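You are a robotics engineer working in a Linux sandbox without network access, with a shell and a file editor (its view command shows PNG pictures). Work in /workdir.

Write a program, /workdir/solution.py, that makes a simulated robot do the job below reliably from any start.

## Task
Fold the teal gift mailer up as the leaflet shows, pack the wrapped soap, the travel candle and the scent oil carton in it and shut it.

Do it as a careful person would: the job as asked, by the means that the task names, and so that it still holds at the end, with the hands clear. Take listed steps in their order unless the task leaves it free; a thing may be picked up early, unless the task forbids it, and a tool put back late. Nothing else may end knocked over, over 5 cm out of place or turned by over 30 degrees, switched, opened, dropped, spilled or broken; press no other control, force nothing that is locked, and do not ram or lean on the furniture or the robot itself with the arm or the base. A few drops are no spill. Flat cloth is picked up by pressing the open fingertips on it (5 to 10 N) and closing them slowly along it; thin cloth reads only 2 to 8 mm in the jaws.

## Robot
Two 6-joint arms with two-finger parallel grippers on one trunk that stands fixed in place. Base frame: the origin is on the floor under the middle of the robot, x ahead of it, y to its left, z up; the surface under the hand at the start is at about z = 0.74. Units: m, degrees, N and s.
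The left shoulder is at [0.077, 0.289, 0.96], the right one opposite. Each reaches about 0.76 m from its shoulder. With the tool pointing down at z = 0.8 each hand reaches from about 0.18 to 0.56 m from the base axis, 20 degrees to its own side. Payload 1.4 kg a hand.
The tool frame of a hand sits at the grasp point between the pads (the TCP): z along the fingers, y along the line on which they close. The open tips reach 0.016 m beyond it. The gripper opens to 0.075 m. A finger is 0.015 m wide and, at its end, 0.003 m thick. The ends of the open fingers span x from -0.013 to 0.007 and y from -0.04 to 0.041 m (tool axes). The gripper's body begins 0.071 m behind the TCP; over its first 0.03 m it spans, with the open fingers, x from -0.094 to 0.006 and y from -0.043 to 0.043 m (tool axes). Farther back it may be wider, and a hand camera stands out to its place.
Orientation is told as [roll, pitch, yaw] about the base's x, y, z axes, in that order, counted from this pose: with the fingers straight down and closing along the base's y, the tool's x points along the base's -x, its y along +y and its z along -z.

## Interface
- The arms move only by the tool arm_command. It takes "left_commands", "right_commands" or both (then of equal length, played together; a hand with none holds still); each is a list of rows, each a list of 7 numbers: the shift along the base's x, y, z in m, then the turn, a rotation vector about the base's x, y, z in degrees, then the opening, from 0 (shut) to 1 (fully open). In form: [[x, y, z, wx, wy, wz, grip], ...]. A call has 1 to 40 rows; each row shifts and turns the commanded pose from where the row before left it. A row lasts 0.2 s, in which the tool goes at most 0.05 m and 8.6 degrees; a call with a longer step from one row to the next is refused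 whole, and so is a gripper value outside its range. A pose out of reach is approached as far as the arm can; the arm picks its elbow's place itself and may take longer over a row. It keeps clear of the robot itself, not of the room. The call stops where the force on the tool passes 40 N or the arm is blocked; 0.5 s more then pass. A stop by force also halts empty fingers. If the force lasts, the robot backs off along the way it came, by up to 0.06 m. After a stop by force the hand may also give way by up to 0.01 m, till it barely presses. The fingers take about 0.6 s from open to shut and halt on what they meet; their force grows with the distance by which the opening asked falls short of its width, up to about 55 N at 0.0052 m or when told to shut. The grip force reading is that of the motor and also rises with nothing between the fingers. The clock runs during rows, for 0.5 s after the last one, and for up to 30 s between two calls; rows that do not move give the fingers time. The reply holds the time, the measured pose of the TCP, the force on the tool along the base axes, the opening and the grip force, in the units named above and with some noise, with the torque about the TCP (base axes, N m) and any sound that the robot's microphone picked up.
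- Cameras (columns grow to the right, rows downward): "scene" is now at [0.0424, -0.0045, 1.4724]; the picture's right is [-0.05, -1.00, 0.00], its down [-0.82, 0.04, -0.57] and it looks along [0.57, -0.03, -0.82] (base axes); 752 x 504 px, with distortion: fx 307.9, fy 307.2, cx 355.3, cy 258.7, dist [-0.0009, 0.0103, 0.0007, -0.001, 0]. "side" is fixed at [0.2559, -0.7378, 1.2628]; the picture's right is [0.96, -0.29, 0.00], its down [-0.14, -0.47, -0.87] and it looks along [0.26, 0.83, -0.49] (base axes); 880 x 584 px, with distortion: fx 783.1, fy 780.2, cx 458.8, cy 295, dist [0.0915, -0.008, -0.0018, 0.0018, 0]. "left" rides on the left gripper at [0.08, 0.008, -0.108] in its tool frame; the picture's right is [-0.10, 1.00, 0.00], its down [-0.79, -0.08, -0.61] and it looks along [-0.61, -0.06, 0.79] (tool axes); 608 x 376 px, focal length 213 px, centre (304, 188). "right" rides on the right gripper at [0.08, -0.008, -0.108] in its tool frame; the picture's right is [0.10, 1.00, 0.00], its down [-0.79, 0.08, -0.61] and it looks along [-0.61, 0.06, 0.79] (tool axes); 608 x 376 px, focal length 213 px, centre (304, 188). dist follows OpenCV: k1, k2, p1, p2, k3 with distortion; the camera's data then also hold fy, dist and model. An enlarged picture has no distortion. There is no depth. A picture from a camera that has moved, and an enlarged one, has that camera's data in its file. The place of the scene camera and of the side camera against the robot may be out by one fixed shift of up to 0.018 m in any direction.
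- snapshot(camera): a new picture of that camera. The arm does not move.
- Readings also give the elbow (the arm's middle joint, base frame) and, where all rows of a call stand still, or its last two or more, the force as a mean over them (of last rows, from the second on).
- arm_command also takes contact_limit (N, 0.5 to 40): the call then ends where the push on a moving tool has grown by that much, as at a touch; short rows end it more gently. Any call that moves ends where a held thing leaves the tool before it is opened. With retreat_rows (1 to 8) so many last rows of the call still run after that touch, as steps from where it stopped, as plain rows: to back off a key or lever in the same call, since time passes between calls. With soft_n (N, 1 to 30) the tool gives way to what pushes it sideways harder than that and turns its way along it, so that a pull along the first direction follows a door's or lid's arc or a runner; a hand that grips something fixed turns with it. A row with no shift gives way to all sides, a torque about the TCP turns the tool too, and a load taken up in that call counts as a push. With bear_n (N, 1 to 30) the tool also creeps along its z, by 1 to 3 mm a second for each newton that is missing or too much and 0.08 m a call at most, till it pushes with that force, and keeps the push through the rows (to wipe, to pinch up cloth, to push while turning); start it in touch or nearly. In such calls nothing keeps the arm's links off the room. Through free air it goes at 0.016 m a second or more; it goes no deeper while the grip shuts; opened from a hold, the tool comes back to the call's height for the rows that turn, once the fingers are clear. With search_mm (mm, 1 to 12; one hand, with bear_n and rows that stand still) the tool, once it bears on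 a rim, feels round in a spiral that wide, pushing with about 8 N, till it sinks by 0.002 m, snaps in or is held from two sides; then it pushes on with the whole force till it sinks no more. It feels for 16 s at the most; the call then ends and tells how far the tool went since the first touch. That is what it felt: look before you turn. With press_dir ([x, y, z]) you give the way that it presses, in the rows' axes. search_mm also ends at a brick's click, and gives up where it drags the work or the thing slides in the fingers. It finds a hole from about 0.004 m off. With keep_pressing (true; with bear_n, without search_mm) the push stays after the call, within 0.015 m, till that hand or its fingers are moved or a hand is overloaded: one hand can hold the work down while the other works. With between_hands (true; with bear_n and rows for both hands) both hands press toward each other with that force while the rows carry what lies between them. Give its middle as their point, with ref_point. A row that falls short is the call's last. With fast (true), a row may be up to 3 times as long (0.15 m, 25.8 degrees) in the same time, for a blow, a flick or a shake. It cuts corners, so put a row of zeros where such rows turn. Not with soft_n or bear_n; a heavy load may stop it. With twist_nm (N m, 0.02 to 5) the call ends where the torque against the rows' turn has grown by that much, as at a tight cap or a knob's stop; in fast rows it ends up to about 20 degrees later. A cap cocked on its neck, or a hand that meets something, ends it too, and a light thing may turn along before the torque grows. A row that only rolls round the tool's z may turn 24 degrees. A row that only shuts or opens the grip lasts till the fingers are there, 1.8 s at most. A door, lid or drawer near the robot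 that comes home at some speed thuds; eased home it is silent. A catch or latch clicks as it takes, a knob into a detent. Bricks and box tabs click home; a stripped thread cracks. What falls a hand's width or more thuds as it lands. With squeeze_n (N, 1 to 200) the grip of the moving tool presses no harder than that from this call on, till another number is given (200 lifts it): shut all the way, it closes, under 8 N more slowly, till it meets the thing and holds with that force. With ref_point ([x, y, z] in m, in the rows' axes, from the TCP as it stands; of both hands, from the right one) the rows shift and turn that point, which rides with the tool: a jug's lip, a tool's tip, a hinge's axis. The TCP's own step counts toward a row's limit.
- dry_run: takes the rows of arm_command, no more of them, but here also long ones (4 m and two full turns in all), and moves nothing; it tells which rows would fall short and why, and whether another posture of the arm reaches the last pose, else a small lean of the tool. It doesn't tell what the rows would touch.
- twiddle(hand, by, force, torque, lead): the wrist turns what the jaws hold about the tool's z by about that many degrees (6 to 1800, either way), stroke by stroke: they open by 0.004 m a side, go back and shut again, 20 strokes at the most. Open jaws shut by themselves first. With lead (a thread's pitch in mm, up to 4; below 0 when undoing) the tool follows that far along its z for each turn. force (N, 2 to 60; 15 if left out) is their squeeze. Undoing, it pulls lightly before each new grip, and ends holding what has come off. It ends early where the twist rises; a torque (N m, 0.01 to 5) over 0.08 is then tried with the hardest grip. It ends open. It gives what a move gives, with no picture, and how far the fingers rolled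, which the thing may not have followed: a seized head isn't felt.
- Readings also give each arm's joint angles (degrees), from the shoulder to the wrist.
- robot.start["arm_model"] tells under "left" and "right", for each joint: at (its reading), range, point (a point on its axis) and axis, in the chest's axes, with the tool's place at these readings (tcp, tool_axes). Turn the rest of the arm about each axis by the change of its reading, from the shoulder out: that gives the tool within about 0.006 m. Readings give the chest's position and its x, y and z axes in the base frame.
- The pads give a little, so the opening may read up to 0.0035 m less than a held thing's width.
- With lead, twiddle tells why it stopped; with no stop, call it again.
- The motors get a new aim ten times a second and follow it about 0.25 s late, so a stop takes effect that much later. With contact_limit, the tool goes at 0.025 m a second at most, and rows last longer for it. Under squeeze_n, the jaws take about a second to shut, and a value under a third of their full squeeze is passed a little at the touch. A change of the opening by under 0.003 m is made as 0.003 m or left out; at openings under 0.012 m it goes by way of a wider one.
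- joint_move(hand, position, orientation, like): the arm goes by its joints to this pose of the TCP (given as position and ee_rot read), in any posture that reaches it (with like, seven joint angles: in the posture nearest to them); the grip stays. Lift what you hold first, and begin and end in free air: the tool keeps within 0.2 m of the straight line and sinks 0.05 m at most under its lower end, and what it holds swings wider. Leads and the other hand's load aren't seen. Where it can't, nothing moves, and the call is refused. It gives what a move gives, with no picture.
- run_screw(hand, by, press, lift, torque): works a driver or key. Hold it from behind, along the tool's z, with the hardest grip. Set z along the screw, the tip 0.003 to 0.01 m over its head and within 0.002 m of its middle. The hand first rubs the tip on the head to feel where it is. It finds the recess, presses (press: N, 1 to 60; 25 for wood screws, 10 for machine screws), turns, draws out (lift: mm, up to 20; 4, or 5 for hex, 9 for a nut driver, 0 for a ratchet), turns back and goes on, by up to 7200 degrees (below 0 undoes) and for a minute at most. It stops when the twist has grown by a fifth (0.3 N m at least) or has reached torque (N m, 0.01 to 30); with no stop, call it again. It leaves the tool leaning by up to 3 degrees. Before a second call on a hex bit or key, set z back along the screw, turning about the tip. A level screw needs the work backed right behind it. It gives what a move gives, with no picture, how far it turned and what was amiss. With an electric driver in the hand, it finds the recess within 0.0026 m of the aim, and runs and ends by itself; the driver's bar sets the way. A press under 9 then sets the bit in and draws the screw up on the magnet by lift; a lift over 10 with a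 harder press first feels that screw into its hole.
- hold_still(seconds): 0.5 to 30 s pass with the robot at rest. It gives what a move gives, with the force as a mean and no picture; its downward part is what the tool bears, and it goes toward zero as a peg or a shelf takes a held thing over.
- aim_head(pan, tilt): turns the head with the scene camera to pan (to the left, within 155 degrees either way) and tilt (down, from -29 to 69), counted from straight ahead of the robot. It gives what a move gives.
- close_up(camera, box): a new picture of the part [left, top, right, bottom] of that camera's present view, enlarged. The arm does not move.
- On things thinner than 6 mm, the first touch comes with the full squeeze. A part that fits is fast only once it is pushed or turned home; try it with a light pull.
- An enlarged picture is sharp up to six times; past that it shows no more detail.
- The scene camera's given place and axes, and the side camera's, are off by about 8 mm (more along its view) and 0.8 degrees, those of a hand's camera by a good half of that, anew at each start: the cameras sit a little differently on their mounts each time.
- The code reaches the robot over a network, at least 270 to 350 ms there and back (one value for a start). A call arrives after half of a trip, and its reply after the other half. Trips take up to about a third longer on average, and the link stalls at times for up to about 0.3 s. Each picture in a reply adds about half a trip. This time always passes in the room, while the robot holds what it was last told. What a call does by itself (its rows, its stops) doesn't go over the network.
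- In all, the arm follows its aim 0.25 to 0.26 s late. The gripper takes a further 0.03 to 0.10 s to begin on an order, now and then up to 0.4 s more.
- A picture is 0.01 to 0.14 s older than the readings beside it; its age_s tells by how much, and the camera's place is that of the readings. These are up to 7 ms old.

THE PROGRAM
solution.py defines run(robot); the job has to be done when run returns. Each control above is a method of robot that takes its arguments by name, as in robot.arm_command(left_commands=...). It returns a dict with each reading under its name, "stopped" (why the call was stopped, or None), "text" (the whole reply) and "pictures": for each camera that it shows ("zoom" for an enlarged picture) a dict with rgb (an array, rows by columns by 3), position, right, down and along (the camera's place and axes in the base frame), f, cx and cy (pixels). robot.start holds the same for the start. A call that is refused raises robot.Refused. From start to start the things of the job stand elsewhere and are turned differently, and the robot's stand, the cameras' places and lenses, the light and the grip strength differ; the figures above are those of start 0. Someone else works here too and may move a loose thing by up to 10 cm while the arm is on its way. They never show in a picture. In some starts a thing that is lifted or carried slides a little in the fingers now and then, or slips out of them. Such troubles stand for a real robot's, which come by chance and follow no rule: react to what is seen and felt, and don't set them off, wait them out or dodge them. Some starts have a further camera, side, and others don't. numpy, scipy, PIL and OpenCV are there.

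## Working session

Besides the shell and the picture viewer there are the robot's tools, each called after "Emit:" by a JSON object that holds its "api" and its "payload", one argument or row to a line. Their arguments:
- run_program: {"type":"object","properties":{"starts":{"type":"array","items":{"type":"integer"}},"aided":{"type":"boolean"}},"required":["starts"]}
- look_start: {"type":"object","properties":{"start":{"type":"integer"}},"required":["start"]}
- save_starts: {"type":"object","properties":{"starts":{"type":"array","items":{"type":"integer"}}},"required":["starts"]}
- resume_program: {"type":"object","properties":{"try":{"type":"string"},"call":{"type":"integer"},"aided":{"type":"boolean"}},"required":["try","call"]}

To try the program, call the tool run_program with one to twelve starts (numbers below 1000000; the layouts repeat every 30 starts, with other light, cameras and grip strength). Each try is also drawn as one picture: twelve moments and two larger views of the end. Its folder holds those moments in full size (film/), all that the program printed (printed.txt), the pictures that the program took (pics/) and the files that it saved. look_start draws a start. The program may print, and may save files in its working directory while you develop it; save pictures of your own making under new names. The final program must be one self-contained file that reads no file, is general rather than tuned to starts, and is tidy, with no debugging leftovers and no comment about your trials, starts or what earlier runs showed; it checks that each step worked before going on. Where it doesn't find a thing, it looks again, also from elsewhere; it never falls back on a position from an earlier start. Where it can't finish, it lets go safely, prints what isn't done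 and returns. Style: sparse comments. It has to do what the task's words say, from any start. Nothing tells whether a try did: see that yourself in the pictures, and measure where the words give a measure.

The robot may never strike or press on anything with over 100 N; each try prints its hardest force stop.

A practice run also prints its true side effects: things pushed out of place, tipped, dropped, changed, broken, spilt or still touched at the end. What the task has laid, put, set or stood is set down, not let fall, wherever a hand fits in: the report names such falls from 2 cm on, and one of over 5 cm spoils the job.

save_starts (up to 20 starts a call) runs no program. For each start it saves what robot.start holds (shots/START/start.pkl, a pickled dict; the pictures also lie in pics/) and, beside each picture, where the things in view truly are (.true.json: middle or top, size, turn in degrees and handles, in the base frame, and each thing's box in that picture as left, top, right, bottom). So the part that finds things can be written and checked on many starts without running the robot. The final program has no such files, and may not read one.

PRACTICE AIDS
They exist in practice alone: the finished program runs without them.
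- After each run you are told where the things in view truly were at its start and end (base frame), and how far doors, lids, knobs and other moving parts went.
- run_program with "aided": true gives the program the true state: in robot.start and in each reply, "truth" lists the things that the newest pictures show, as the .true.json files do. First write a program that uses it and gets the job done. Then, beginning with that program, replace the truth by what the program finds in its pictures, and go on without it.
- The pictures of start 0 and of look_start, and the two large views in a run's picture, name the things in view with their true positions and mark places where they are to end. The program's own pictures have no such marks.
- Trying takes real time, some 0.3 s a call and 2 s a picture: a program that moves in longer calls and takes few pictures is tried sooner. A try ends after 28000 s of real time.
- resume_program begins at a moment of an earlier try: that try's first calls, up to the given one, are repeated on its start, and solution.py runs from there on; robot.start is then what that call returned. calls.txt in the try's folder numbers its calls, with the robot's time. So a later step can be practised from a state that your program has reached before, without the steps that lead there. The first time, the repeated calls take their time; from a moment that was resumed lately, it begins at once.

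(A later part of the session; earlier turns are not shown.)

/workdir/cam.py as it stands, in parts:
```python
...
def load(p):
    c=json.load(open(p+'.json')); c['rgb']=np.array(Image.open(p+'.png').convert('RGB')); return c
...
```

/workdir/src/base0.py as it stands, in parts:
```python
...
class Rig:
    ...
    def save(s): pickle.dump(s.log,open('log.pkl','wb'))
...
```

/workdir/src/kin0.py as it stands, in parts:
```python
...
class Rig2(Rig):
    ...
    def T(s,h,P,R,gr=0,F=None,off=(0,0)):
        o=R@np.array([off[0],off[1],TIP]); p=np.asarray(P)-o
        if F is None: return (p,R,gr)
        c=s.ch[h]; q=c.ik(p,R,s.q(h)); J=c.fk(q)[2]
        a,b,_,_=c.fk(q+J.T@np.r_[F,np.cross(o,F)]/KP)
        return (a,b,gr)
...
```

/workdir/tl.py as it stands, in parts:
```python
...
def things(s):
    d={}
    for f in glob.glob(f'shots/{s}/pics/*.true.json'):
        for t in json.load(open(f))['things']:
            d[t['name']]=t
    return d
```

```bash
cd /workdir; ls; cat src/base0.py; cat src/kin0.py; cat solution.py | tail -60
```

```text
an1.py
cam.py
last.sh
mont.py
pics
runs
shots
solution.py
src
start0
tl.py
top.py
import numpy as np, json, pickle
from scipy.spatial.transform import Rotation as Rot
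np.set_printoptions(suppress=True,precision=4,linewidth=200)
DOWN=np.diag([-1.,1,-1])
def rv(v): return Rot.from_rotvec(np.radians(v)).as_matrix()
def torv(R): return np.degrees(Rot.from_matrix(R).as_rotvec())
def unit(v): v=np.asarray(v,float); return v/np.linalg.norm(v)
def frame(z,y=None,x=None):
    z=unit(z)
    if y is not None:
        y=np.asarray(y,float); y=unit(y-z*(y@z)); x=np.cross(y,z)
    else:
        x=np.asarray(x,float); x=unit(x-z*(x@z)); y=np.cross(z,x)
    return np.c_[x,y,z]
class Rig:
    def __init__(s,robot):
        s.robot=robot; s.r=robot.start; s.log=[]
        s.cmd={h:s.pose(h) for h in ('left','right')}
        s.grip={h:min(1,s.r[h+'_finger_gap']/0.075) for h in ('left','right')}
    def pose(s,h):
        return np.array(s.r[h+'_position']), Rot.from_euler('xyz',s.r[h+'_ee_rot'],degrees=True).as_matrix()@DOWN
    def keep(s,r):
        s.r={**s.r,**r}; s.log.append({**{k:v for k,v in r.items() if k!='pictures'},'cmd':dict(s.cmd),'cams':{k:{a:b for a,b in v.items() if a!='rgb'} for k,v in r.get('pictures',{}).items()}}); return r
    def save(s): pickle.dump(s.log,open('log.pkl','wb'))
    def go(s,left=None,right=None,step=0.03,turn=7,wait=0,**kw):
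        want={h:w for h,w in (('left',left),('right',right)) if w is not None}
        want={h:(w if isinstance(w,list) else [w]) for h,w in want.items()}
        rows={h:[] for h in want}
        for i in range(max(len(w) for w in want.values())):
            d={};n=1
            for h,w in want.items():
                t=w[min(i,len(w)-1)]
                p=s.cmd[h][0] if t[0] is None else np.asarray(t[0],float); R=s.cmd[h][1] if t[1] is None else t[1]
                if len(t)>2: s.grip[h]=t[2]
                d[h]=(p-s.cmd[h][0],torv(R@s.cmd[h][1].T)); s.cmd[h]=(p,R)
                n=max(n,int(np.ceil(np.linalg.norm(d[h][0])/step-1e-6)),int(np.ceil(np.linalg.norm(d[h][1])/turn-1e-6)))
            for h in want: rows[h]+=[[*(d[h][0]/n),*(d[h][1]/n),s.grip[h]]]*n
        for h in want: rows[h]+=[[0]*6+[s.grip[h]]]*wait
        N=len(next(iter(rows.values())))
        for i in range(0,N,40):
            r=s.keep(s.robot.arm_command(**{h+'_commands':[[float(x) for x in q] for q in rows[h][i:i+40]] for h in want},**kw))
            odd=[f'{k}: {v}' for k,v in r.items() if k not in KNOWN and not k.startswith(('left_','right_')) and 'joints allow' not in k]
            if odd: print('  !',[o[:190] for o in odd])
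            if any('out of reach' in k for k in r):
                for h in want: s.cmd[h]=s.pose(h)
                break
            if r['stopped']: break
        return r
    def show(s,tag,*hs):
        for h in hs:
            p,R=s.pose(h)
            print(f"{tag} t={s.r['clock']} {h[0]} p={(p*1e3).round(1)} err={((p-s.cmd[h][0])*1e3).round(1)} rerr={torv(R@s.cmd[h][1].T).round(1)} F={s.r[h+'_contact_force']} gap={s.r[h+'_finger_gap']}")
    def zoom(s,cam,P,w):
        c=pickle.load(open(f'/workdir/shots/{START}/start.pkl','rb'))['pictures'][cam]; d=np.asarray(P)-c['position']; z=d@c['along']
        u=c['cx']+c['f']*(d@c['right'])/z; v=c['cy']+c['f']*(d@c['down'])/z; hw=c['f']*w/z/2
        H,W=c['rgb'].shape[:2]; hh=hw*H/W
        u=np.clip(u,hw,W-hw); v=np.clip(v,hh,H-hh)
        return s.keep(s.robot.close_up(camera=cam,box=[int(u-hw),int(v-hh),int(u+hw),int(v+hh)]))
    def angles(s):
        return ' '.join(''.join(w[0] for w in t['name'][17:].split())+'=%d'%t['now'] for t in sorted(s.r.get('truth',[]),key=lambda t:t['name']) if 'now' in t and abs(t['now'])>0.5)
KNOWN={'stopped','text','clock','chest position','chest axes','head pan, tilt','truth','pictures'}
TIP=0.016
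class Box:
    def __init__(s,truth):
        m=[t for t in truth if t['name']=='teal gift mailer'][0]
        s.c=np.array([*m['centre'][:2],0.74]); s.R=rv([0,0,m['yaw']+90])
    def p(s,x,y,z): return s.c+s.R@np.array([x,y,z])/1e3
    def d(s,*v): return s.R@np.array(v,float)
    def loc(s,P): return s.R.T@(P-s.c)*1e3
def tip(P,R,gr=0,off=(0,0)): return (np.asarray(P)-R@np.array([off[0],off[1],TIP]),R,gr)
def sd(a): return np.sin(np.radians(a))
def cd(a): return np.cos(np.radians(a))
def touch(g,h,dz=0.03,lim=4):
    p,R=g.cmd[h]
    g.go(**{h:(p-[0,0,dz],R)},step=0.003,contact_limit=lim)
    g.show('touch',h)
    g.cmd[h]=(g.pose(h)[0],R)
JI=[0,1,3,4,5,6]
def rod(a,t):
    K=np.array([[0,-a[2],a[1]],[a[2],0,-a[0]],[-a[1],a[0],0]]); return np.eye(3)+np.sin(t)*K+(1-np.cos(t))*K@K
class Chain:
    def __init__(s,start,h):
        m=start['arm_model'][h]
        s.q0=np.radians(m['at'])[JI]; s.lim=np.radians(m['range'])[JI]
        s.pt=np.array(m['point'])[JI]+start['chest position']; a=np.array(m['axis'])[JI]; s.ax=a/np.linalg.norm(a,axis=1)[:,None]
        s.p0=np.array(m['tcp'])+start['chest position']; s.R0=Rot.from_matrix(np.array(m['tool_axes']).T).as_matrix()
    def fk(s,q):
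        R=np.eye(3);t=np.zeros(3);A=[];P=[]
        for a,p,d in zip(s.ax,s.pt,q-s.q0):
            A.append(R@a);P.append(R@p+t); r=rod(a,d); t=t+R@(p-r@p); R=R@r
        tcp=R@s.p0+t;A=np.array(A);P=np.array(P)
        return tcp,R@s.R0,np.r_[np.cross(A,tcp-P).T,A.T],P
    def ik(s,p,R,q):
        q=np.array(q,float)
        for i in range(40):
            a,b,J,_=s.fk(q); e=np.r_[p-a,Rot.from_matrix(R@b.T).as_rotvec()]
            if np.abs(e).max()<1e-6: break
            d=np.linalg.solve(J.T@J+1e-6*np.eye(6),J.T@e); q+=d*min(1,0.4/np.abs(d).max())
        return q
KP=np.array([80,80,80,10,10,10.])
class Rig2(Rig):
    def __init__(s,robot):
        super().__init__(robot); st=robot.start if 'arm_model' in robot.start else pickle.load(open('/workdir/shots/0/start.pkl','rb'))
        s.ch={h:Chain(st,h) for h in ('left','right')}
    def q(s,h): return s.ch[h].ik(*s.pose(h),np.radians(s.r[h+'_joint angles'])[JI])
    def T(s,h,P,R,gr=0,F=None,off=(0,0)):
        o=R@np.array([off[0],off[1],TIP]); p=np.asarray(P)-o
        if F is None: return (p,R,gr)
        c=s.ch[h]; q=c.ik(p,R,s.q(h)); J=c.fk(q)[2]
        a,b,_,_=c.fk(q+J.T@np.r_[F,np.cross(o,F)]/KP)
        return (a,b,gr)
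    def tipat(s,h,off=(0,0)):
        p,R=s.pose(h); return p+R@np.array([off[0],off[1],TIP])
    def force(s,h,off=(0,0)):
        c=s.ch[h]; q=s.q(h); qc=c.ik(*s.cmd[h],q); p,R,J,_=c.fk(q); o=R@np.array([off[0],off[1],TIP])
        Jt=J[:3]+np.cross(J[3:].T,o).T; w=1/np.array([.4,.6,.6,.08,.08,.08])
        return np.linalg.lstsq(Jt.T*w[:,None],KP*(qc-q)*w,rcond=None)[0]
    def sb(s,tag,B,*hs,off=(0,0)):
        print(tag,' '.join(f"{h[0]}:{B.loc(s.tipat(h,off)).round(1)} F{(B.R.T@s.force(h,off)).round(1)}" for h in hs),s.angles())
def hold(g,B,h,x,y,R,F=20,gr=0):
    g.go(**{h:g.T(h,B.p(x,y,20),R,gr)})
    g.go(**{h:g.T(h,B.p(x,y,4),R,gr,F=[0,0,-4])},step=0.01,wait=1)
    g.go(**{h:g.T(h,g.tipat(h),R,gr,F=[0,0,-F])},step=0.01,wait=1)
    def fk(s,q):
        R=np.eye(3);t=np.zeros(3);A=[];P=[]
        for a,p,d in zip(s.ax,s.pt,q-s.q0):
            A.append(R@a);P.append(R@p+t); r=rod(a,d); t=t+R@(p-r@p); R=R@r
        tcp=R@s.p0+t;A=np.array(A);P=np.array(P)
        return tcp,R@s.R0,np.r_[np.cross(A,tcp-P).T,A.T],P
    def ik(s,p,R,q):
        q=np.array(q,float)
        for i in range(40):
            a,b,J,_=s.fk(q); e=np.r_[p-a,Rot.from_matrix(R@b.T).as_rotvec()]
            if np.abs(e).max()<1e-6: break
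            d=np.linalg.solve(J.T@J+1e-6*np.eye(6),J.T@e); q+=d*min(1,0.4/np.abs(d).max())
        return q
KP=np.array([80,80,80,10,10,10.])
class Rig2(Rig):
    def __init__(s,robot):
        super().__init__(robot); st=robot.start if 'arm_model' in robot.start else pickle.load(open('/workdir/shots/0/start.pkl','rb'))
        s.ch={h:Chain(st,h) for h in ('left','right')}
    def q(s,h): return s.ch[h].ik(*s.pose(h),np.radians(s.r[h+'_joint angles'])[JI])
    def T(s,h,P,R,gr=0,F=None,off=(0,0)):
        o=R@np.array([off[0],off[1],TIP]); p=np.asarray(P)-o
        if F is None: return (p,R,gr)
        c=s.ch[h]; q=c.ik(p,R,s.q(h)); J=c.fk(q)[2]
        a,b,_,_=c.fk(q+J.T@np.r_[F,np.cross(o,F)]/KP)
        return (a,b,gr)
    def tipat(s,h,off=(0,0)):
        p,R=s.pose(h); return p+R@np.array([off[0],off[1],TIP])
    def force(s,h,off=(0,0)):
        c=s.ch[h]; q=s.q(h); qc=c.ik(*s.cmd[h],q); p,R,J,_=c.fk(q); o=R@np.array([off[0],off[1],TIP])
        Jt=J[:3]+np.cross(J[3:].T,o).T; w=1/np.array([.4,.6,.6,.08,.08,.08])
        return np.linalg.lstsq(Jt.T*w[:,None],KP*(qc-q)*w,rcond=None)[0]
    def sb(s,tag,B,*hs,off=(0,0)):
        print(tag,' '.join(f"{h[0]}:{B.loc(s.tipat(h,off)).round(1)} F{(B.R.T@s.force(h,off)).round(1)}" for h in hs),s.angles())
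def hold(g,B,h,x,y,R,F=20,gr=0):
    g.go(**{h:g.T(h,B.p(x,y,20),R,gr)})
    g.go(**{h:g.T(h,B.p(x,y,4),R,gr,F=[0,0,-4])},step=0.01,wait=1)
    g.go(**{h:g.T(h,g.tipat(h),R,gr,F=[0,0,-F])},step=0.01,wait=1)
START=0
def run(robot):
    g=Rig2(robot); B=Box(robot.start['truth']); T=g.T
    rng=np.random.default_rng(1); out=[]
    park={'left':([0.25,0.45,0.93],DOWN,0),'right':([0.25,-0.40,0.93],DOWN,0)}
    g.go(**park,wait=2)
    c=robot.start['pictures']['scene']
    def sz(P,w):
        d=P-c['position']; z=d@c['along']; u=c['cx']+c['f']*(d@c['right'])/z; v=c['cy']+c['f']*(d@c['down'])/z; hw=c['f']*w/z/2; hh=hw*504/752
        r=robot.close_up(camera='scene',box=[int(u-hw),int(v-hh),int(u+hw),int(v+hh)]); out.append(('scene',None,r['pictures']['zoom']))
    sz(B.p(60,0,0),0.6)
    for x,y in ((-20,110),(-20,-110),(170,0)): sz(B.p(x,y,0),0.3)
    for h,sg in (('left',1),('right',-1)):
        n=0
        while n<22:
            R=B.R@rv([-sg*rng.uniform(-5,50),0,0])@rv([0,-rng.uniform(-10,35),0])@rv([0,0,-sg*rng.uniform(-20,90)])@DOWN
            t=T(h,B.p(rng.uniform(-80,100),sg*rng.uniform(-30,130),rng.uniform(50,130)),R,rng.choice([0,0.5,1]))
            q=g.ch[h].ik(t[0],t[1],g.q(h)); p,_,_,P=g.ch[h].fk(q)
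            if np.linalg.norm(p-t[0])>1e-4 or (q<g.ch[h].lim[:,0]+.1).any() or (q>g.ch[h].lim[:,1]-.1).any() or P[3:,0].min()<0.24: continue
            g.go(**{h:t},wait=2); r=robot.snapshot(camera=h); g.keep(r); n+=1
            out.append((h,{k:v for k,v in g.r.items() if k.startswith(h)}|{'cmd':g.cmd[h]},r['pictures'][h]))
        g.go(**{h:park[h]})
    pickle.dump((out,robot.start),open('cal.pkl','wb'))
```

```bash
cd /workdir; cat tl.py cam.py top.py mont.py last.sh; ls runs; ls runs/017_start0 runs/017_start0/pics | head -40; cat shots/0/pics/000_scene.true.json | head -c 6000
```

```text
import json,glob,pickle
def things(s):
    d={}
    for f in glob.glob(f'shots/{s}/pics/*.true.json'):
        for t in json.load(open(f))['things']:
            d[t['name']]=t
    return d
import numpy as np, json
from PIL import Image
def load(p):
    c=json.load(open(p+'.json')); c['rgb']=np.array(Image.open(p+'.png').convert('RGB')); return c
def proj(c,P):
    P=np.asarray(P,float)-np.array(c['position'])
    x=P@np.array(c['right']);y=P@np.array(c['down']);z=P@np.array(c['along'])
    x=x/z;y=y/z
    if 'dist' in c:
        k1,k2,p1,p2,k3=c['dist'];r=x*x+y*y;k=1+k1*r+k2*r*r+k3*r**3
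        x,y=x*k+2*p1*x*y+p2*(r+2*x*x),y*k+p1*(r+2*y*y)+2*p2*x*y
    return np.stack([c['cx']+c['f']*x,c['cy']+c.get('fy',c['f'])*y],-1)
from cam import *
import cv2
from tl import things
def top(c,S=0.36,z=0.74):
    X,Y=np.meshgrid(np.arange(900,0,-1/S),np.arange(560,-480,-1/S),indexing='ij')
    uv=proj(c,np.stack([X/1e3,Y/1e3,0*X+z],-1)).astype('float32')
    return cv2.remap(c['rgb'],uv[...,0],uv[...,1],cv2.INTER_LINEAR)
ims=[]
for s in range(30):
    im=top(load(f'shots/{s}/pics/000_scene')); im=np.clip(im*1.3,0,255).astype('uint8').copy()
    for y in (300,-300): cv2.circle(im,(int((560-y)*.36),int(840*.36)),5,(255,0,0),-1)
    cv2.putText(im,str(s),(5,20),0,0.7,(255,255,0),2); ims.append(im)
W=np.vstack([np.hstack(ims[i*5:i*5+5]) for i in range(6)])
Image.fromarray(W).save('pics/m.png')
import sys,glob
from PIL import Image,ImageDraw
import numpy as np
def mont(files,out,cols=2,w=None,gamma=1.0):
    ims=[Image.open(f).convert('RGB') for f in files]
    w=w or ims[0].width; h=int(ims[0].height*w/ims[0].width)
    W=Image.new('RGB',(w*cols,h*((len(ims)+cols-1)//cols)))
    for i,(m,f) in enumerate(zip(ims,files)):
        m.thumbnail((w,h),Image.LANCZOS) if m.width>w else None
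        if m.width<w*0.95 and m.height<h*0.95:
            k=min(w/m.width,h/m.height); m=m.resize((int(m.width*k),int(m.height*k)),Image.LANCZOS)
        m=Image.fromarray((255*(np.array(m)/255)**gamma).astype('uint8'))
        ImageDraw.Draw(m).text((3,3),f.split('/')[-1][:-4],fill='yellow')
        W.paste(m,((i%cols)*w,(i//cols)*h))
    W.save(out)
if __name__=='__main__':
    run=sorted(glob.glob(f'runs/{sys.argv[1]}*'))[-1]
    fs=[]
    for p in sys.argv[4:]: fs+=sorted(glob.glob(f'{run}/pics/{p}*.png'))
    mont(fs,'pics/m.png',int(sys.argv[2]),int(sys.argv[3]),0.7)
    print(len(fs))
r=$(ls -d runs/* | tail -1); n=$1; shift; ls $r/pics/*zoom.png | tail -$n | xargs python3 -c "
import sys,mont; f=sys.argv[1:]; mont.mont(f,'pics/m.png',min(len(f),${1:-3}),${2:-500},0.7)"
003_start0
004_start0
005_start0
006_start0
007_start0
008_start0
009_start0
010_start0
011_start18
012_start18
013_start18
014_start18
015_start18
016_start0
017_start0
017_start1
017_start18
runs/017_start0:
cal.pkl
calls.txt
film
film.png
pics
printed.txt
solution.py

runs/017_start0/pics:
000_left.json
000_left.png
000_right.json
000_right.png
000_scene.json
000_scene.png
000_side.json
000_side.png
002_zoom.json
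002_zoom.png
003_zoom.json
003_zoom.png
004_zoom.json
004_zoom.png
006_zoom.json
006_zoom.png
008_left.json
008_left.png
011_left.json
011_left.png
014_left.json
014_left.png
016_left.json
016_left.png
019_left.json
019_left.png
021_left.json
021_left.png
024_left.json
024_left.png
{"time_s": 0.0, "things": [{"name": "teal gift mailer", "centre": [0.413, 0.13, 0.741], "size": [0.186, 0.108, 0.003], "yaw": -81.0, "tilt": 0, "foot_top_z": [0.74, 0.743], "box": [253, 278, 330, 329]}, {"name": "wrapped soap", "centre": [0.474, -0.154, 0.759], "size": [0.072, 0.048, 0.021], "yaw": 101.0, "tilt": 0, "foot_top_z": [0.749, 0.77], "box": [388, 261, 413, 284]}, {"name": "teal gift mailer inside", "top": [0.417, 0.131, 0.743], "size": [0.142, 0.081], "yaw": -81.0}, {"name": "travel candle", "centre": [0.385, -0.163, 0.761], "size": [0.05, 0.05, 0.024], "yaw": 98.0, "tilt": 0, "foot_top_z": [0.749, 0.773], "box": [396, 291, 417, 313]}, {"name": "scent oil carton", "centre": [0.302, -0.182, 0.761], "size": [0.07, 0.024, 0.024], "yaw": 93.0, "tilt": 0, "foot_top_z": [0.749, 0.773], "box": [404, 324, 437, 341]}, {"name": "teal gift mailer front wall", "centre": [0.332, 0.117, 0.741], "moves": "turns", "axis": [-0.15, 0.99, 0.0], "pivot": [0.359, 0.122, 0.741], "now": 0.0, "shut_open": [90.0, 0.0], "box": [255, 314, 333, 351]}, {"name": "teal gift mailer left front ear", "centre": [0.316, 0.23, 0.741], "handles": [[0.317, 0.248, 0.741]], "moves": "turns", "axis": [0.99, 0.15, 0.0], "pivot": [0.318, 0.206, 0.741], "now": -0.0, "shut_open": [90.0, 0.0], "box": [235, 330, 256, 352]}, {"name": "teal gift mailer right front ear", "centre": [0.351, 0.005, 0.741], "handles": [[0.358, -0.012, 0.741]], "moves": "turns", "axis": [-0.99, -0.15, 0.0], "pivot": [0.345, 0.028, 0.741], "now": -0.0, "shut_open":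 [90.0, 0.0], "box": [329, 311, 351, 333]}, {"name": "teal gift mailer left outer wall", "centre": [0.394, 0.249, 0.741], "moves": "turns", "axis": [0.99, 0.15, 0.0], "pivot": [0.398, 0.222, 0.741], "now": -0.0, "shut_open": [90.0, 0.0], "box": [231, 294, 255, 335]}, {"name": "teal gift mailer right outer wall", "centre": [0.431, 0.01, 0.741], "moves": "turns", "axis": [-0.99, -0.15, 0.0], "pivot": [0.427, 0.038, 0.741], "now": -0.0, "shut_open": [90.0, 0.0], "box": [323, 274, 352, 314]}, {"name": "teal gift mailer left wall top", "centre": [0.389, 0.28, 0.741], "moves": "turns", "axis": [0.99, 0.15, 0.0], "pivot": [0.39, 0.276, 0.741], "now": 0.0, "shut_open": [90.0, 0.0], "box": [228, 296, 231, 333]}, {"name": "gift goods board", "centre": [0.385, -0.167, 0.744], "size": [0.13, 0.28, 0.009], "yaw": 98.0, "tilt": 0, "foot_top_z": [0.74, 0.749], "box": [369, 256, 452, 364]}, {"name": "teal gift mailer back wall", "centre": [0.493, 0.143, 0.741], "moves": "turns", "axis": [0.15, -0.99, 0.0], "pivot": [0.466, 0.138, 0.741], "now": -0.0, "shut_open": [90.0, 0.0], "box": [254, 262, 322, 291]}, {"name": "teal gift mailer right wall top", "centre": [0.436, -0.02, 0.741], "moves": "turns", "axis": [-0.99, -0.15, 0.0], "pivot": [0.436, -0.017, 0.741], "now": 0.0, "shut_open": [90.0, 0.0], "box": [344, 274, 354, 308]}, {"name": "teal gift mailer left inner wall", "centre": [0.385, 0.31, 0.741], "handles": [[0.382, 0.329, 0.741]], "moves": "turns", "axis": [0.99, 0.15, 0.0], "pivot": [0.389, 0.283, 0.741], "now": 0.0, "shut_open": [90.0, 0.0], "box": [205, 297, 229, 338]}, {"name": "teal gift mailer left back ear", "centre": [0.474, 0.254, 0.741], "handles": [[0.468, 0.272, 0.741]], "moves": "turns", "axis": [0.99, 0.15, 0.0], "pivot": [0.48, 0.231, 0.741], "now": 0.0, "shut_open":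 [90.0, 0.0], "box": [235, 279, 254, 294]}]}
```

```bash
cd /workdir; python3 mont.py 017_start0 2 750 '00[2-6]_zoom'; cp pics/m.png pics/a.png; python3 mont.py 017_start0 3 500 '00*_left' '01*_left' '02*_left'; cp pics/m.png pics/b.png
```

```text
4
10
```

View /workdir/pics/a.png

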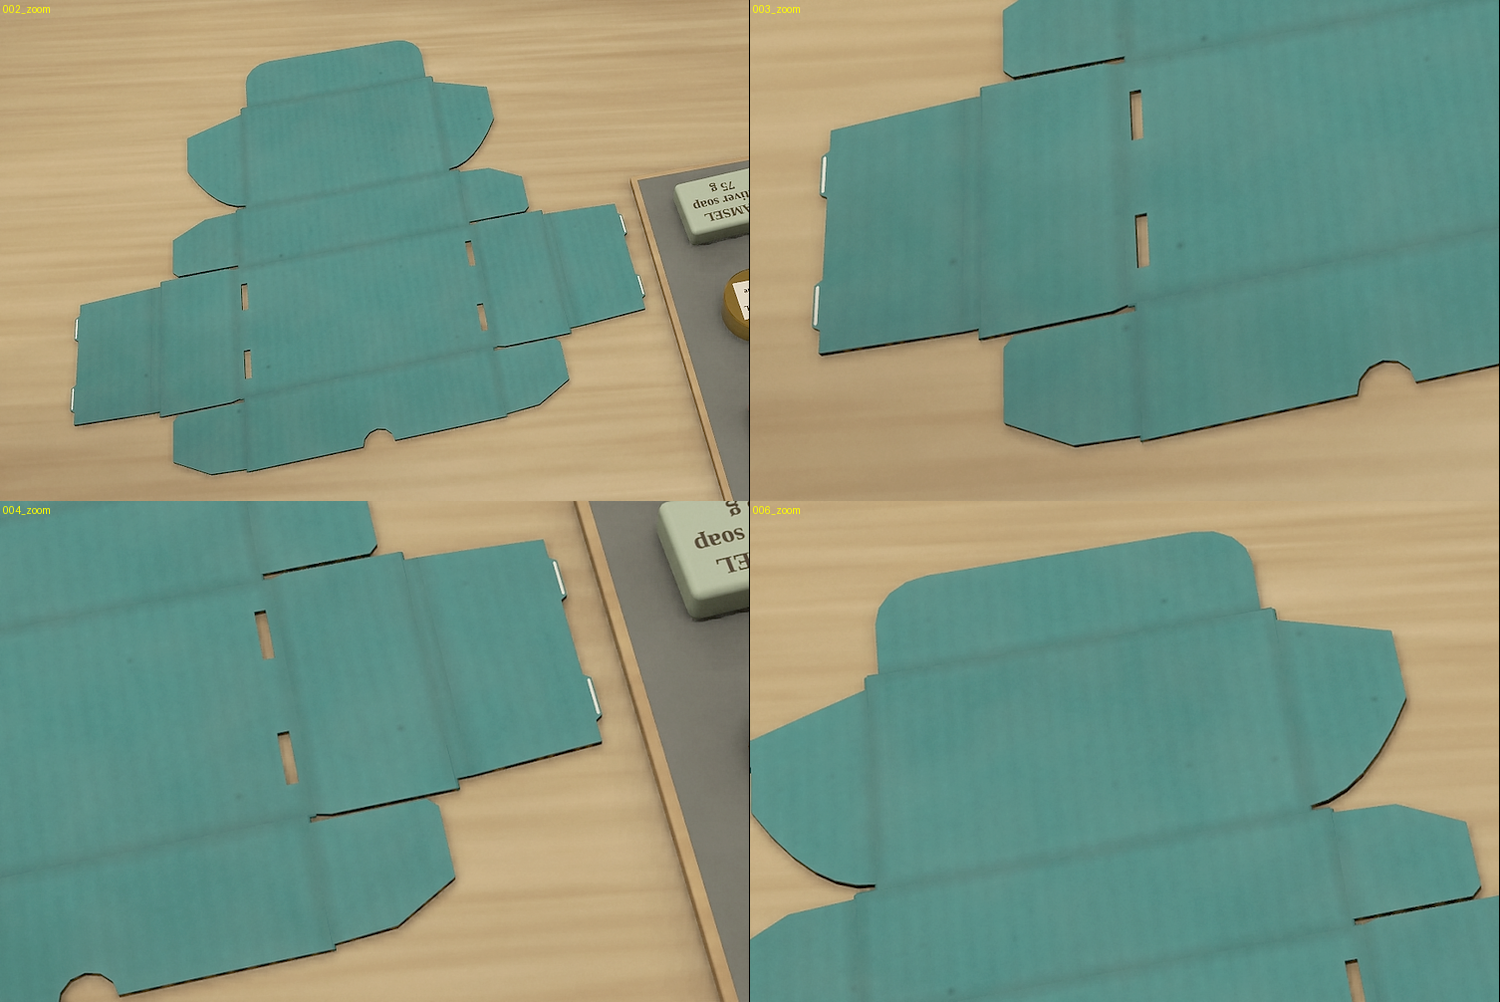

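View /workdir/pics/b.png

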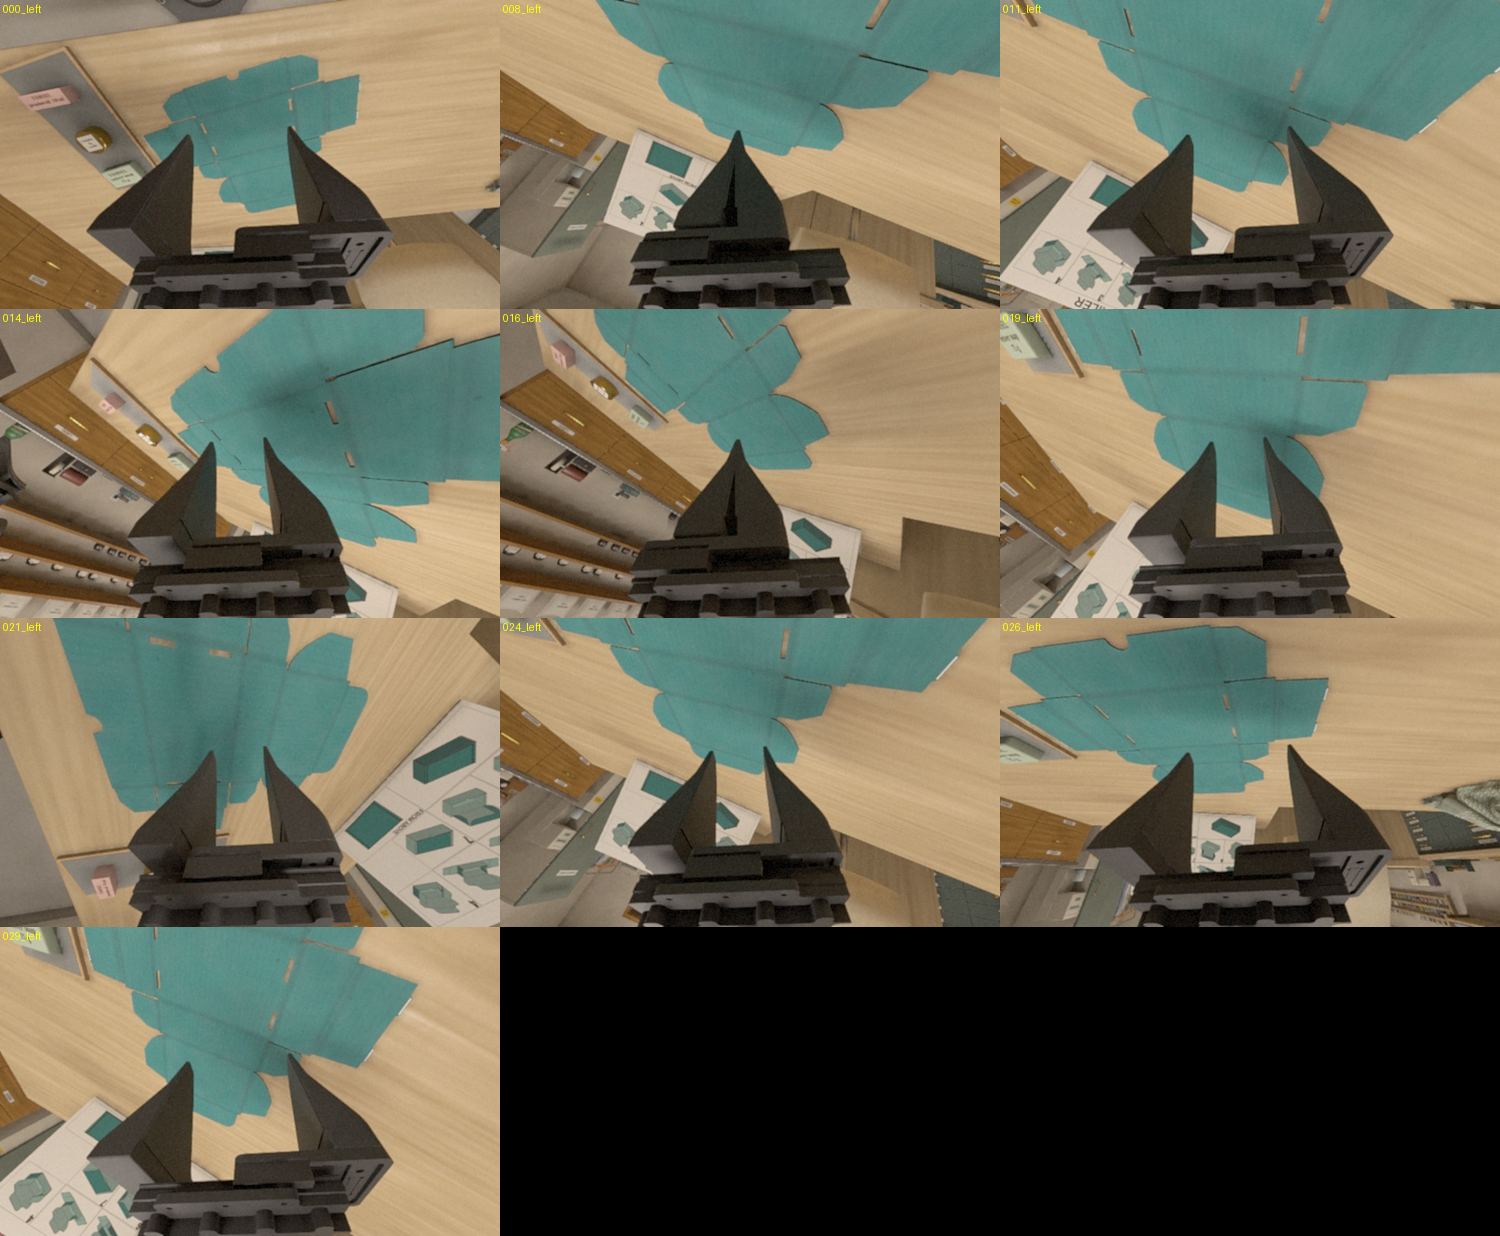

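```bash
cd /workdir; cat > geo1.py <<'E'
import numpy as np,pickle,cv2,json,glob
from PIL import Image
from scipy.spatial.transform import Rotation as Rot
from scipy.optimize import least_squares
from tl import things
# box poses from truth pivots, least squares over all starts
names=None;data=[]
for s in range(30):
    t=things(s); m=t['teal gift mailer']
    data.append((m,{k[17:]:v for k,v in t.items() if 'pivot' in v}))
keys=sorted({k for _,d in data for k in d}); print(keys)
for k in keys:
    L=[];C=[];H=[]
    for m,d in data:
        if k not in d: continue
        ax=np.array([v['pivot'] for v in d.values()])
        a=np.radians(m['yaw']+90)
        # refine yaw from symmetric pairs
        num=0
        for n in d:
            if n.startswith('left') and 'right'+n[4:] in d:
                for f in('pivot','centre'):
                    v=np.array(d[n][f])-d['right'+n[4:]][f]; num+=complex(v[1],-v[0])*np.hypot(*v[:2])
        if abs(num)>0: a=np.angle(num)
        R=Rot.from_rotvec([0,0,a]).as_matrix()
        f=lambda p:R.T@(np.array(p)-[*m['centre'][:2],0.74])*1e3
        L.append(f(d[k]['pivot']));C.append(f(d[k]['centre']))
        if 'handles' in d[k]:H.append(f(d[k]['handles'][0]))
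    print(k,len(L),np.mean(L,0).round(1),np.mean(C,0).round(1),np.mean(H,0).round(1) if H else '')
E
python3 geo1.py
```

```text
['back wall', 'front wall', 'left back ear', 'left front ear', 'left inner wall', 'left lid wing', 'left outer wall', 'left wall top', 'lid', 'right back ear', 'right front ear', 'right inner wall', 'right lid wing', 'right outer wall', 'right wall top']
back wall 30 [54.2 -0.   1. ] [81.7  0.   1. ] 
front wall 30 [-54.   -0.1   1. ] [-81.1  -0.1   1. ] 
left back ear 19 [82.3 89.8  1. ] [ 80.2 113.4   1. ] [ 76.3 131.8   1. ]
left front ear 27 [-82.1  89.8   1. ] [-80.1 113.5   1. ] [-76.2 131.9   1. ]
left inner wall 12 [ -0. 155.   1.] [  0. 182.   1.] [-1.000e-01  2.012e+02  1.000e+00]
left lid wing 1 [159.7  81.5   1. ] [162.7 102.2   1. ] [173.2 119.9   1. ]
left outer wall 29 [ 0.1 93.3  1. ] [1.000e-01 1.209e+02 1.000e+00] 
left wall top 22 [1.000e-01 1.482e+02 1.000e+00] [1.000e-01 1.517e+02 1.000e+00] 
lid 5 [1.087e+02 1.000e-01 1.000e+00] [1.616e+02 1.000e-01 1.000e+00] 
right back ear 23 [ 82.3 -89.8   1. ] [  80.3 -113.6    1. ] [  76.3 -132.     1. ]
right front ear 29 [-82.2 -89.9   1. ] [ -80.1 -113.7    1. ] [ -76.1 -131.9    1. ]
right inner wall 24 [ 1.000e-01 -1.552e+02  1.000e+00] [ 1.000e-01 -1.822e+02  1.000e+00] [ 1.000e-01 -2.015e+02  1.000e+00]
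right lid wing 9 [159.8 -81.9   1. ] [ 162.6 -101.8    1. ] [ 173.7 -119.9    1. ]
right outer wall 30 [  0.1 -93.4   1. ] [   0.  -121.1    1. ] 
right wall top 28 [ 1.000e-01 -1.483e+02  1.000e+00] [ 1.000e-01 -1.519e+02  1.000e+00] 
```

```bash
cd /workdir; cat > geo2.py <<'E'
import numpy as np,pickle,cv2
from PIL import Image
from scipy.spatial.transform import Rotation as Rot
from scipy.optimize import least_squares
from scipy.ndimage import map_coordinates
from tl import things
np.set_printoptions(suppress=True,precision=2,linewidth=200)
def boxpose(s):
    t=things(s); m=t['teal gift mailer']; d={k[17:]:v for k,v in t.items() if 'pivot' in v}
    loc={'back wall':(54.1,0),'front wall':(-54.1,0),'lid':(108.7,0)}
    for n,g in(('left',1),('right',-1)):
        loc|={n+' back ear':(82.2,89.8*g),n+' front ear':(-82.2,89.8*g),n+' inner wall':(0,155.1*g),n+' outer wall':(0,93.35*g),n+' wall top':(0,148.25*g)}
    a=np.array([complex(*loc[k]) for k in d if k in loc]); b=np.array([complex(*d[k]['pivot'][:2])*1e3 for k in d if k in loc])
    r=((b-b.mean())*np.conj(a-a.mean())).sum(); r/=abs(r); c=b.mean()-r*a.mean()
    return np.array([c.real/1e3,c.imag/1e3,0.74]),Rot.from_rotvec([0,0,np.angle(r)]).as_matrix()
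def camR(c): return np.c_[c['right'],c['down'],c['along']]
def proj(c,R,t,P):
    x=(P-t)@R; return x[...,:2]/x[...,2:]*c['f']+[c['cx'],c['cy']]
def teal(rgb):
    f=rgb.astype('float32')+6; return np.log(f[...,1]+f[...,2])-np.log(2*f[...,0])
if __name__=='__main__':
    out,st=pickle.load(open('runs/017_start0/cal.pkl','rb')); C,RB=boxpose(0)
    c=out[0][2]; print({k:v for k,v in c.items() if k!='rgb'},c['rgb'].shape)
    # hand-picked corners in the overview
    uv=np.array([(247,471),(507,417),(74,425),(81,305),(644,309),(615,204),(241,108),(432,77)])*752/750
    X=np.array([(-108.3,90.5),(-108.3,-90.5),(-48.5,208.3),(48.5,208.3),(-48.5,-208.3),(48.5,-208.3),(213,82.5),(213,-82.5)])
    P=C+np.c_[X,np.full(len(X),2.6)]/1e3@RB.T
    R0=camR(c);t0=np.array(c['position'])
    f=lambda x:np.r_[(proj(c,Rot.from_rotvec(x[:3]).as_matrix()@R0,t0+x[3:],P)-uv).ravel(),x[:3]/.014,x[3:]/.01]
    r=least_squares(f,np.zeros(6)); print(np.degrees(r.x[:3]),r.x[3:]*1e3,r.fun)
    S=4
    Xg,Yg=np.meshgrid(np.arange(275,-120,-1/S),np.arange(225,-225,-1/S),indexing='ij')
    G=C+np.stack([Xg,Yg,0*Xg+2.6],-1)/1e3@RB.T
    im=None
    for k,_,c in out[:4]:
        u=proj(c,Rot.from_rotvec(r.x[:3]).as_matrix()@camR(c),t0+r.x[3:],G).astype('float32')
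        a=cv2.remap(c['rgb'],u[...,0],u[...,1],cv2.INTER_CUBIC)
        ok=(u[...,0]>2)&(u[...,0]<749)&(u[...,1]>2)&(u[...,1]<501)
        im=a if im is None else np.where(ok[...,None],a,im)
    im=np.clip(im*1.4,0,255).astype('uint8')
    for x in range(-120,280,10): im[int((275-x)*S)%len(im),::(1 if x%50==0 else 6)]=(255,0,0)
    for y in range(-220,230,10): im[::(1 if y%50==0 else 6),int((225-y)*S)]=(255,0,0)
    Image.fromarray(im).save('pics/m.png')
E
python3 geo2.py
```

```text
{'position': array([ 0.04, -0.  ,  1.47]), 'right': array([-0.05, -1.  ,  0.  ]), 'down': array([-0.82,  0.04, -0.57]), 'along': array([ 0.57, -0.03, -0.82]), 'f': 1052.6, 'cx': 584.8, 'cy': 159.9, 'age_s': 0.028} (503, 752, 3)
[-0.32  0.25 -0.92] [ -2.69  -3.83 -11.58] [ 0.42  0.07 -1.   -0.81  0.29  0.27 -0.33 -0.29  0.92  0.81 -0.34  0.28  0.24  0.35 -0.18 -0.63 -0.4   0.31 -1.15 -0.27 -0.38 -1.16]
```

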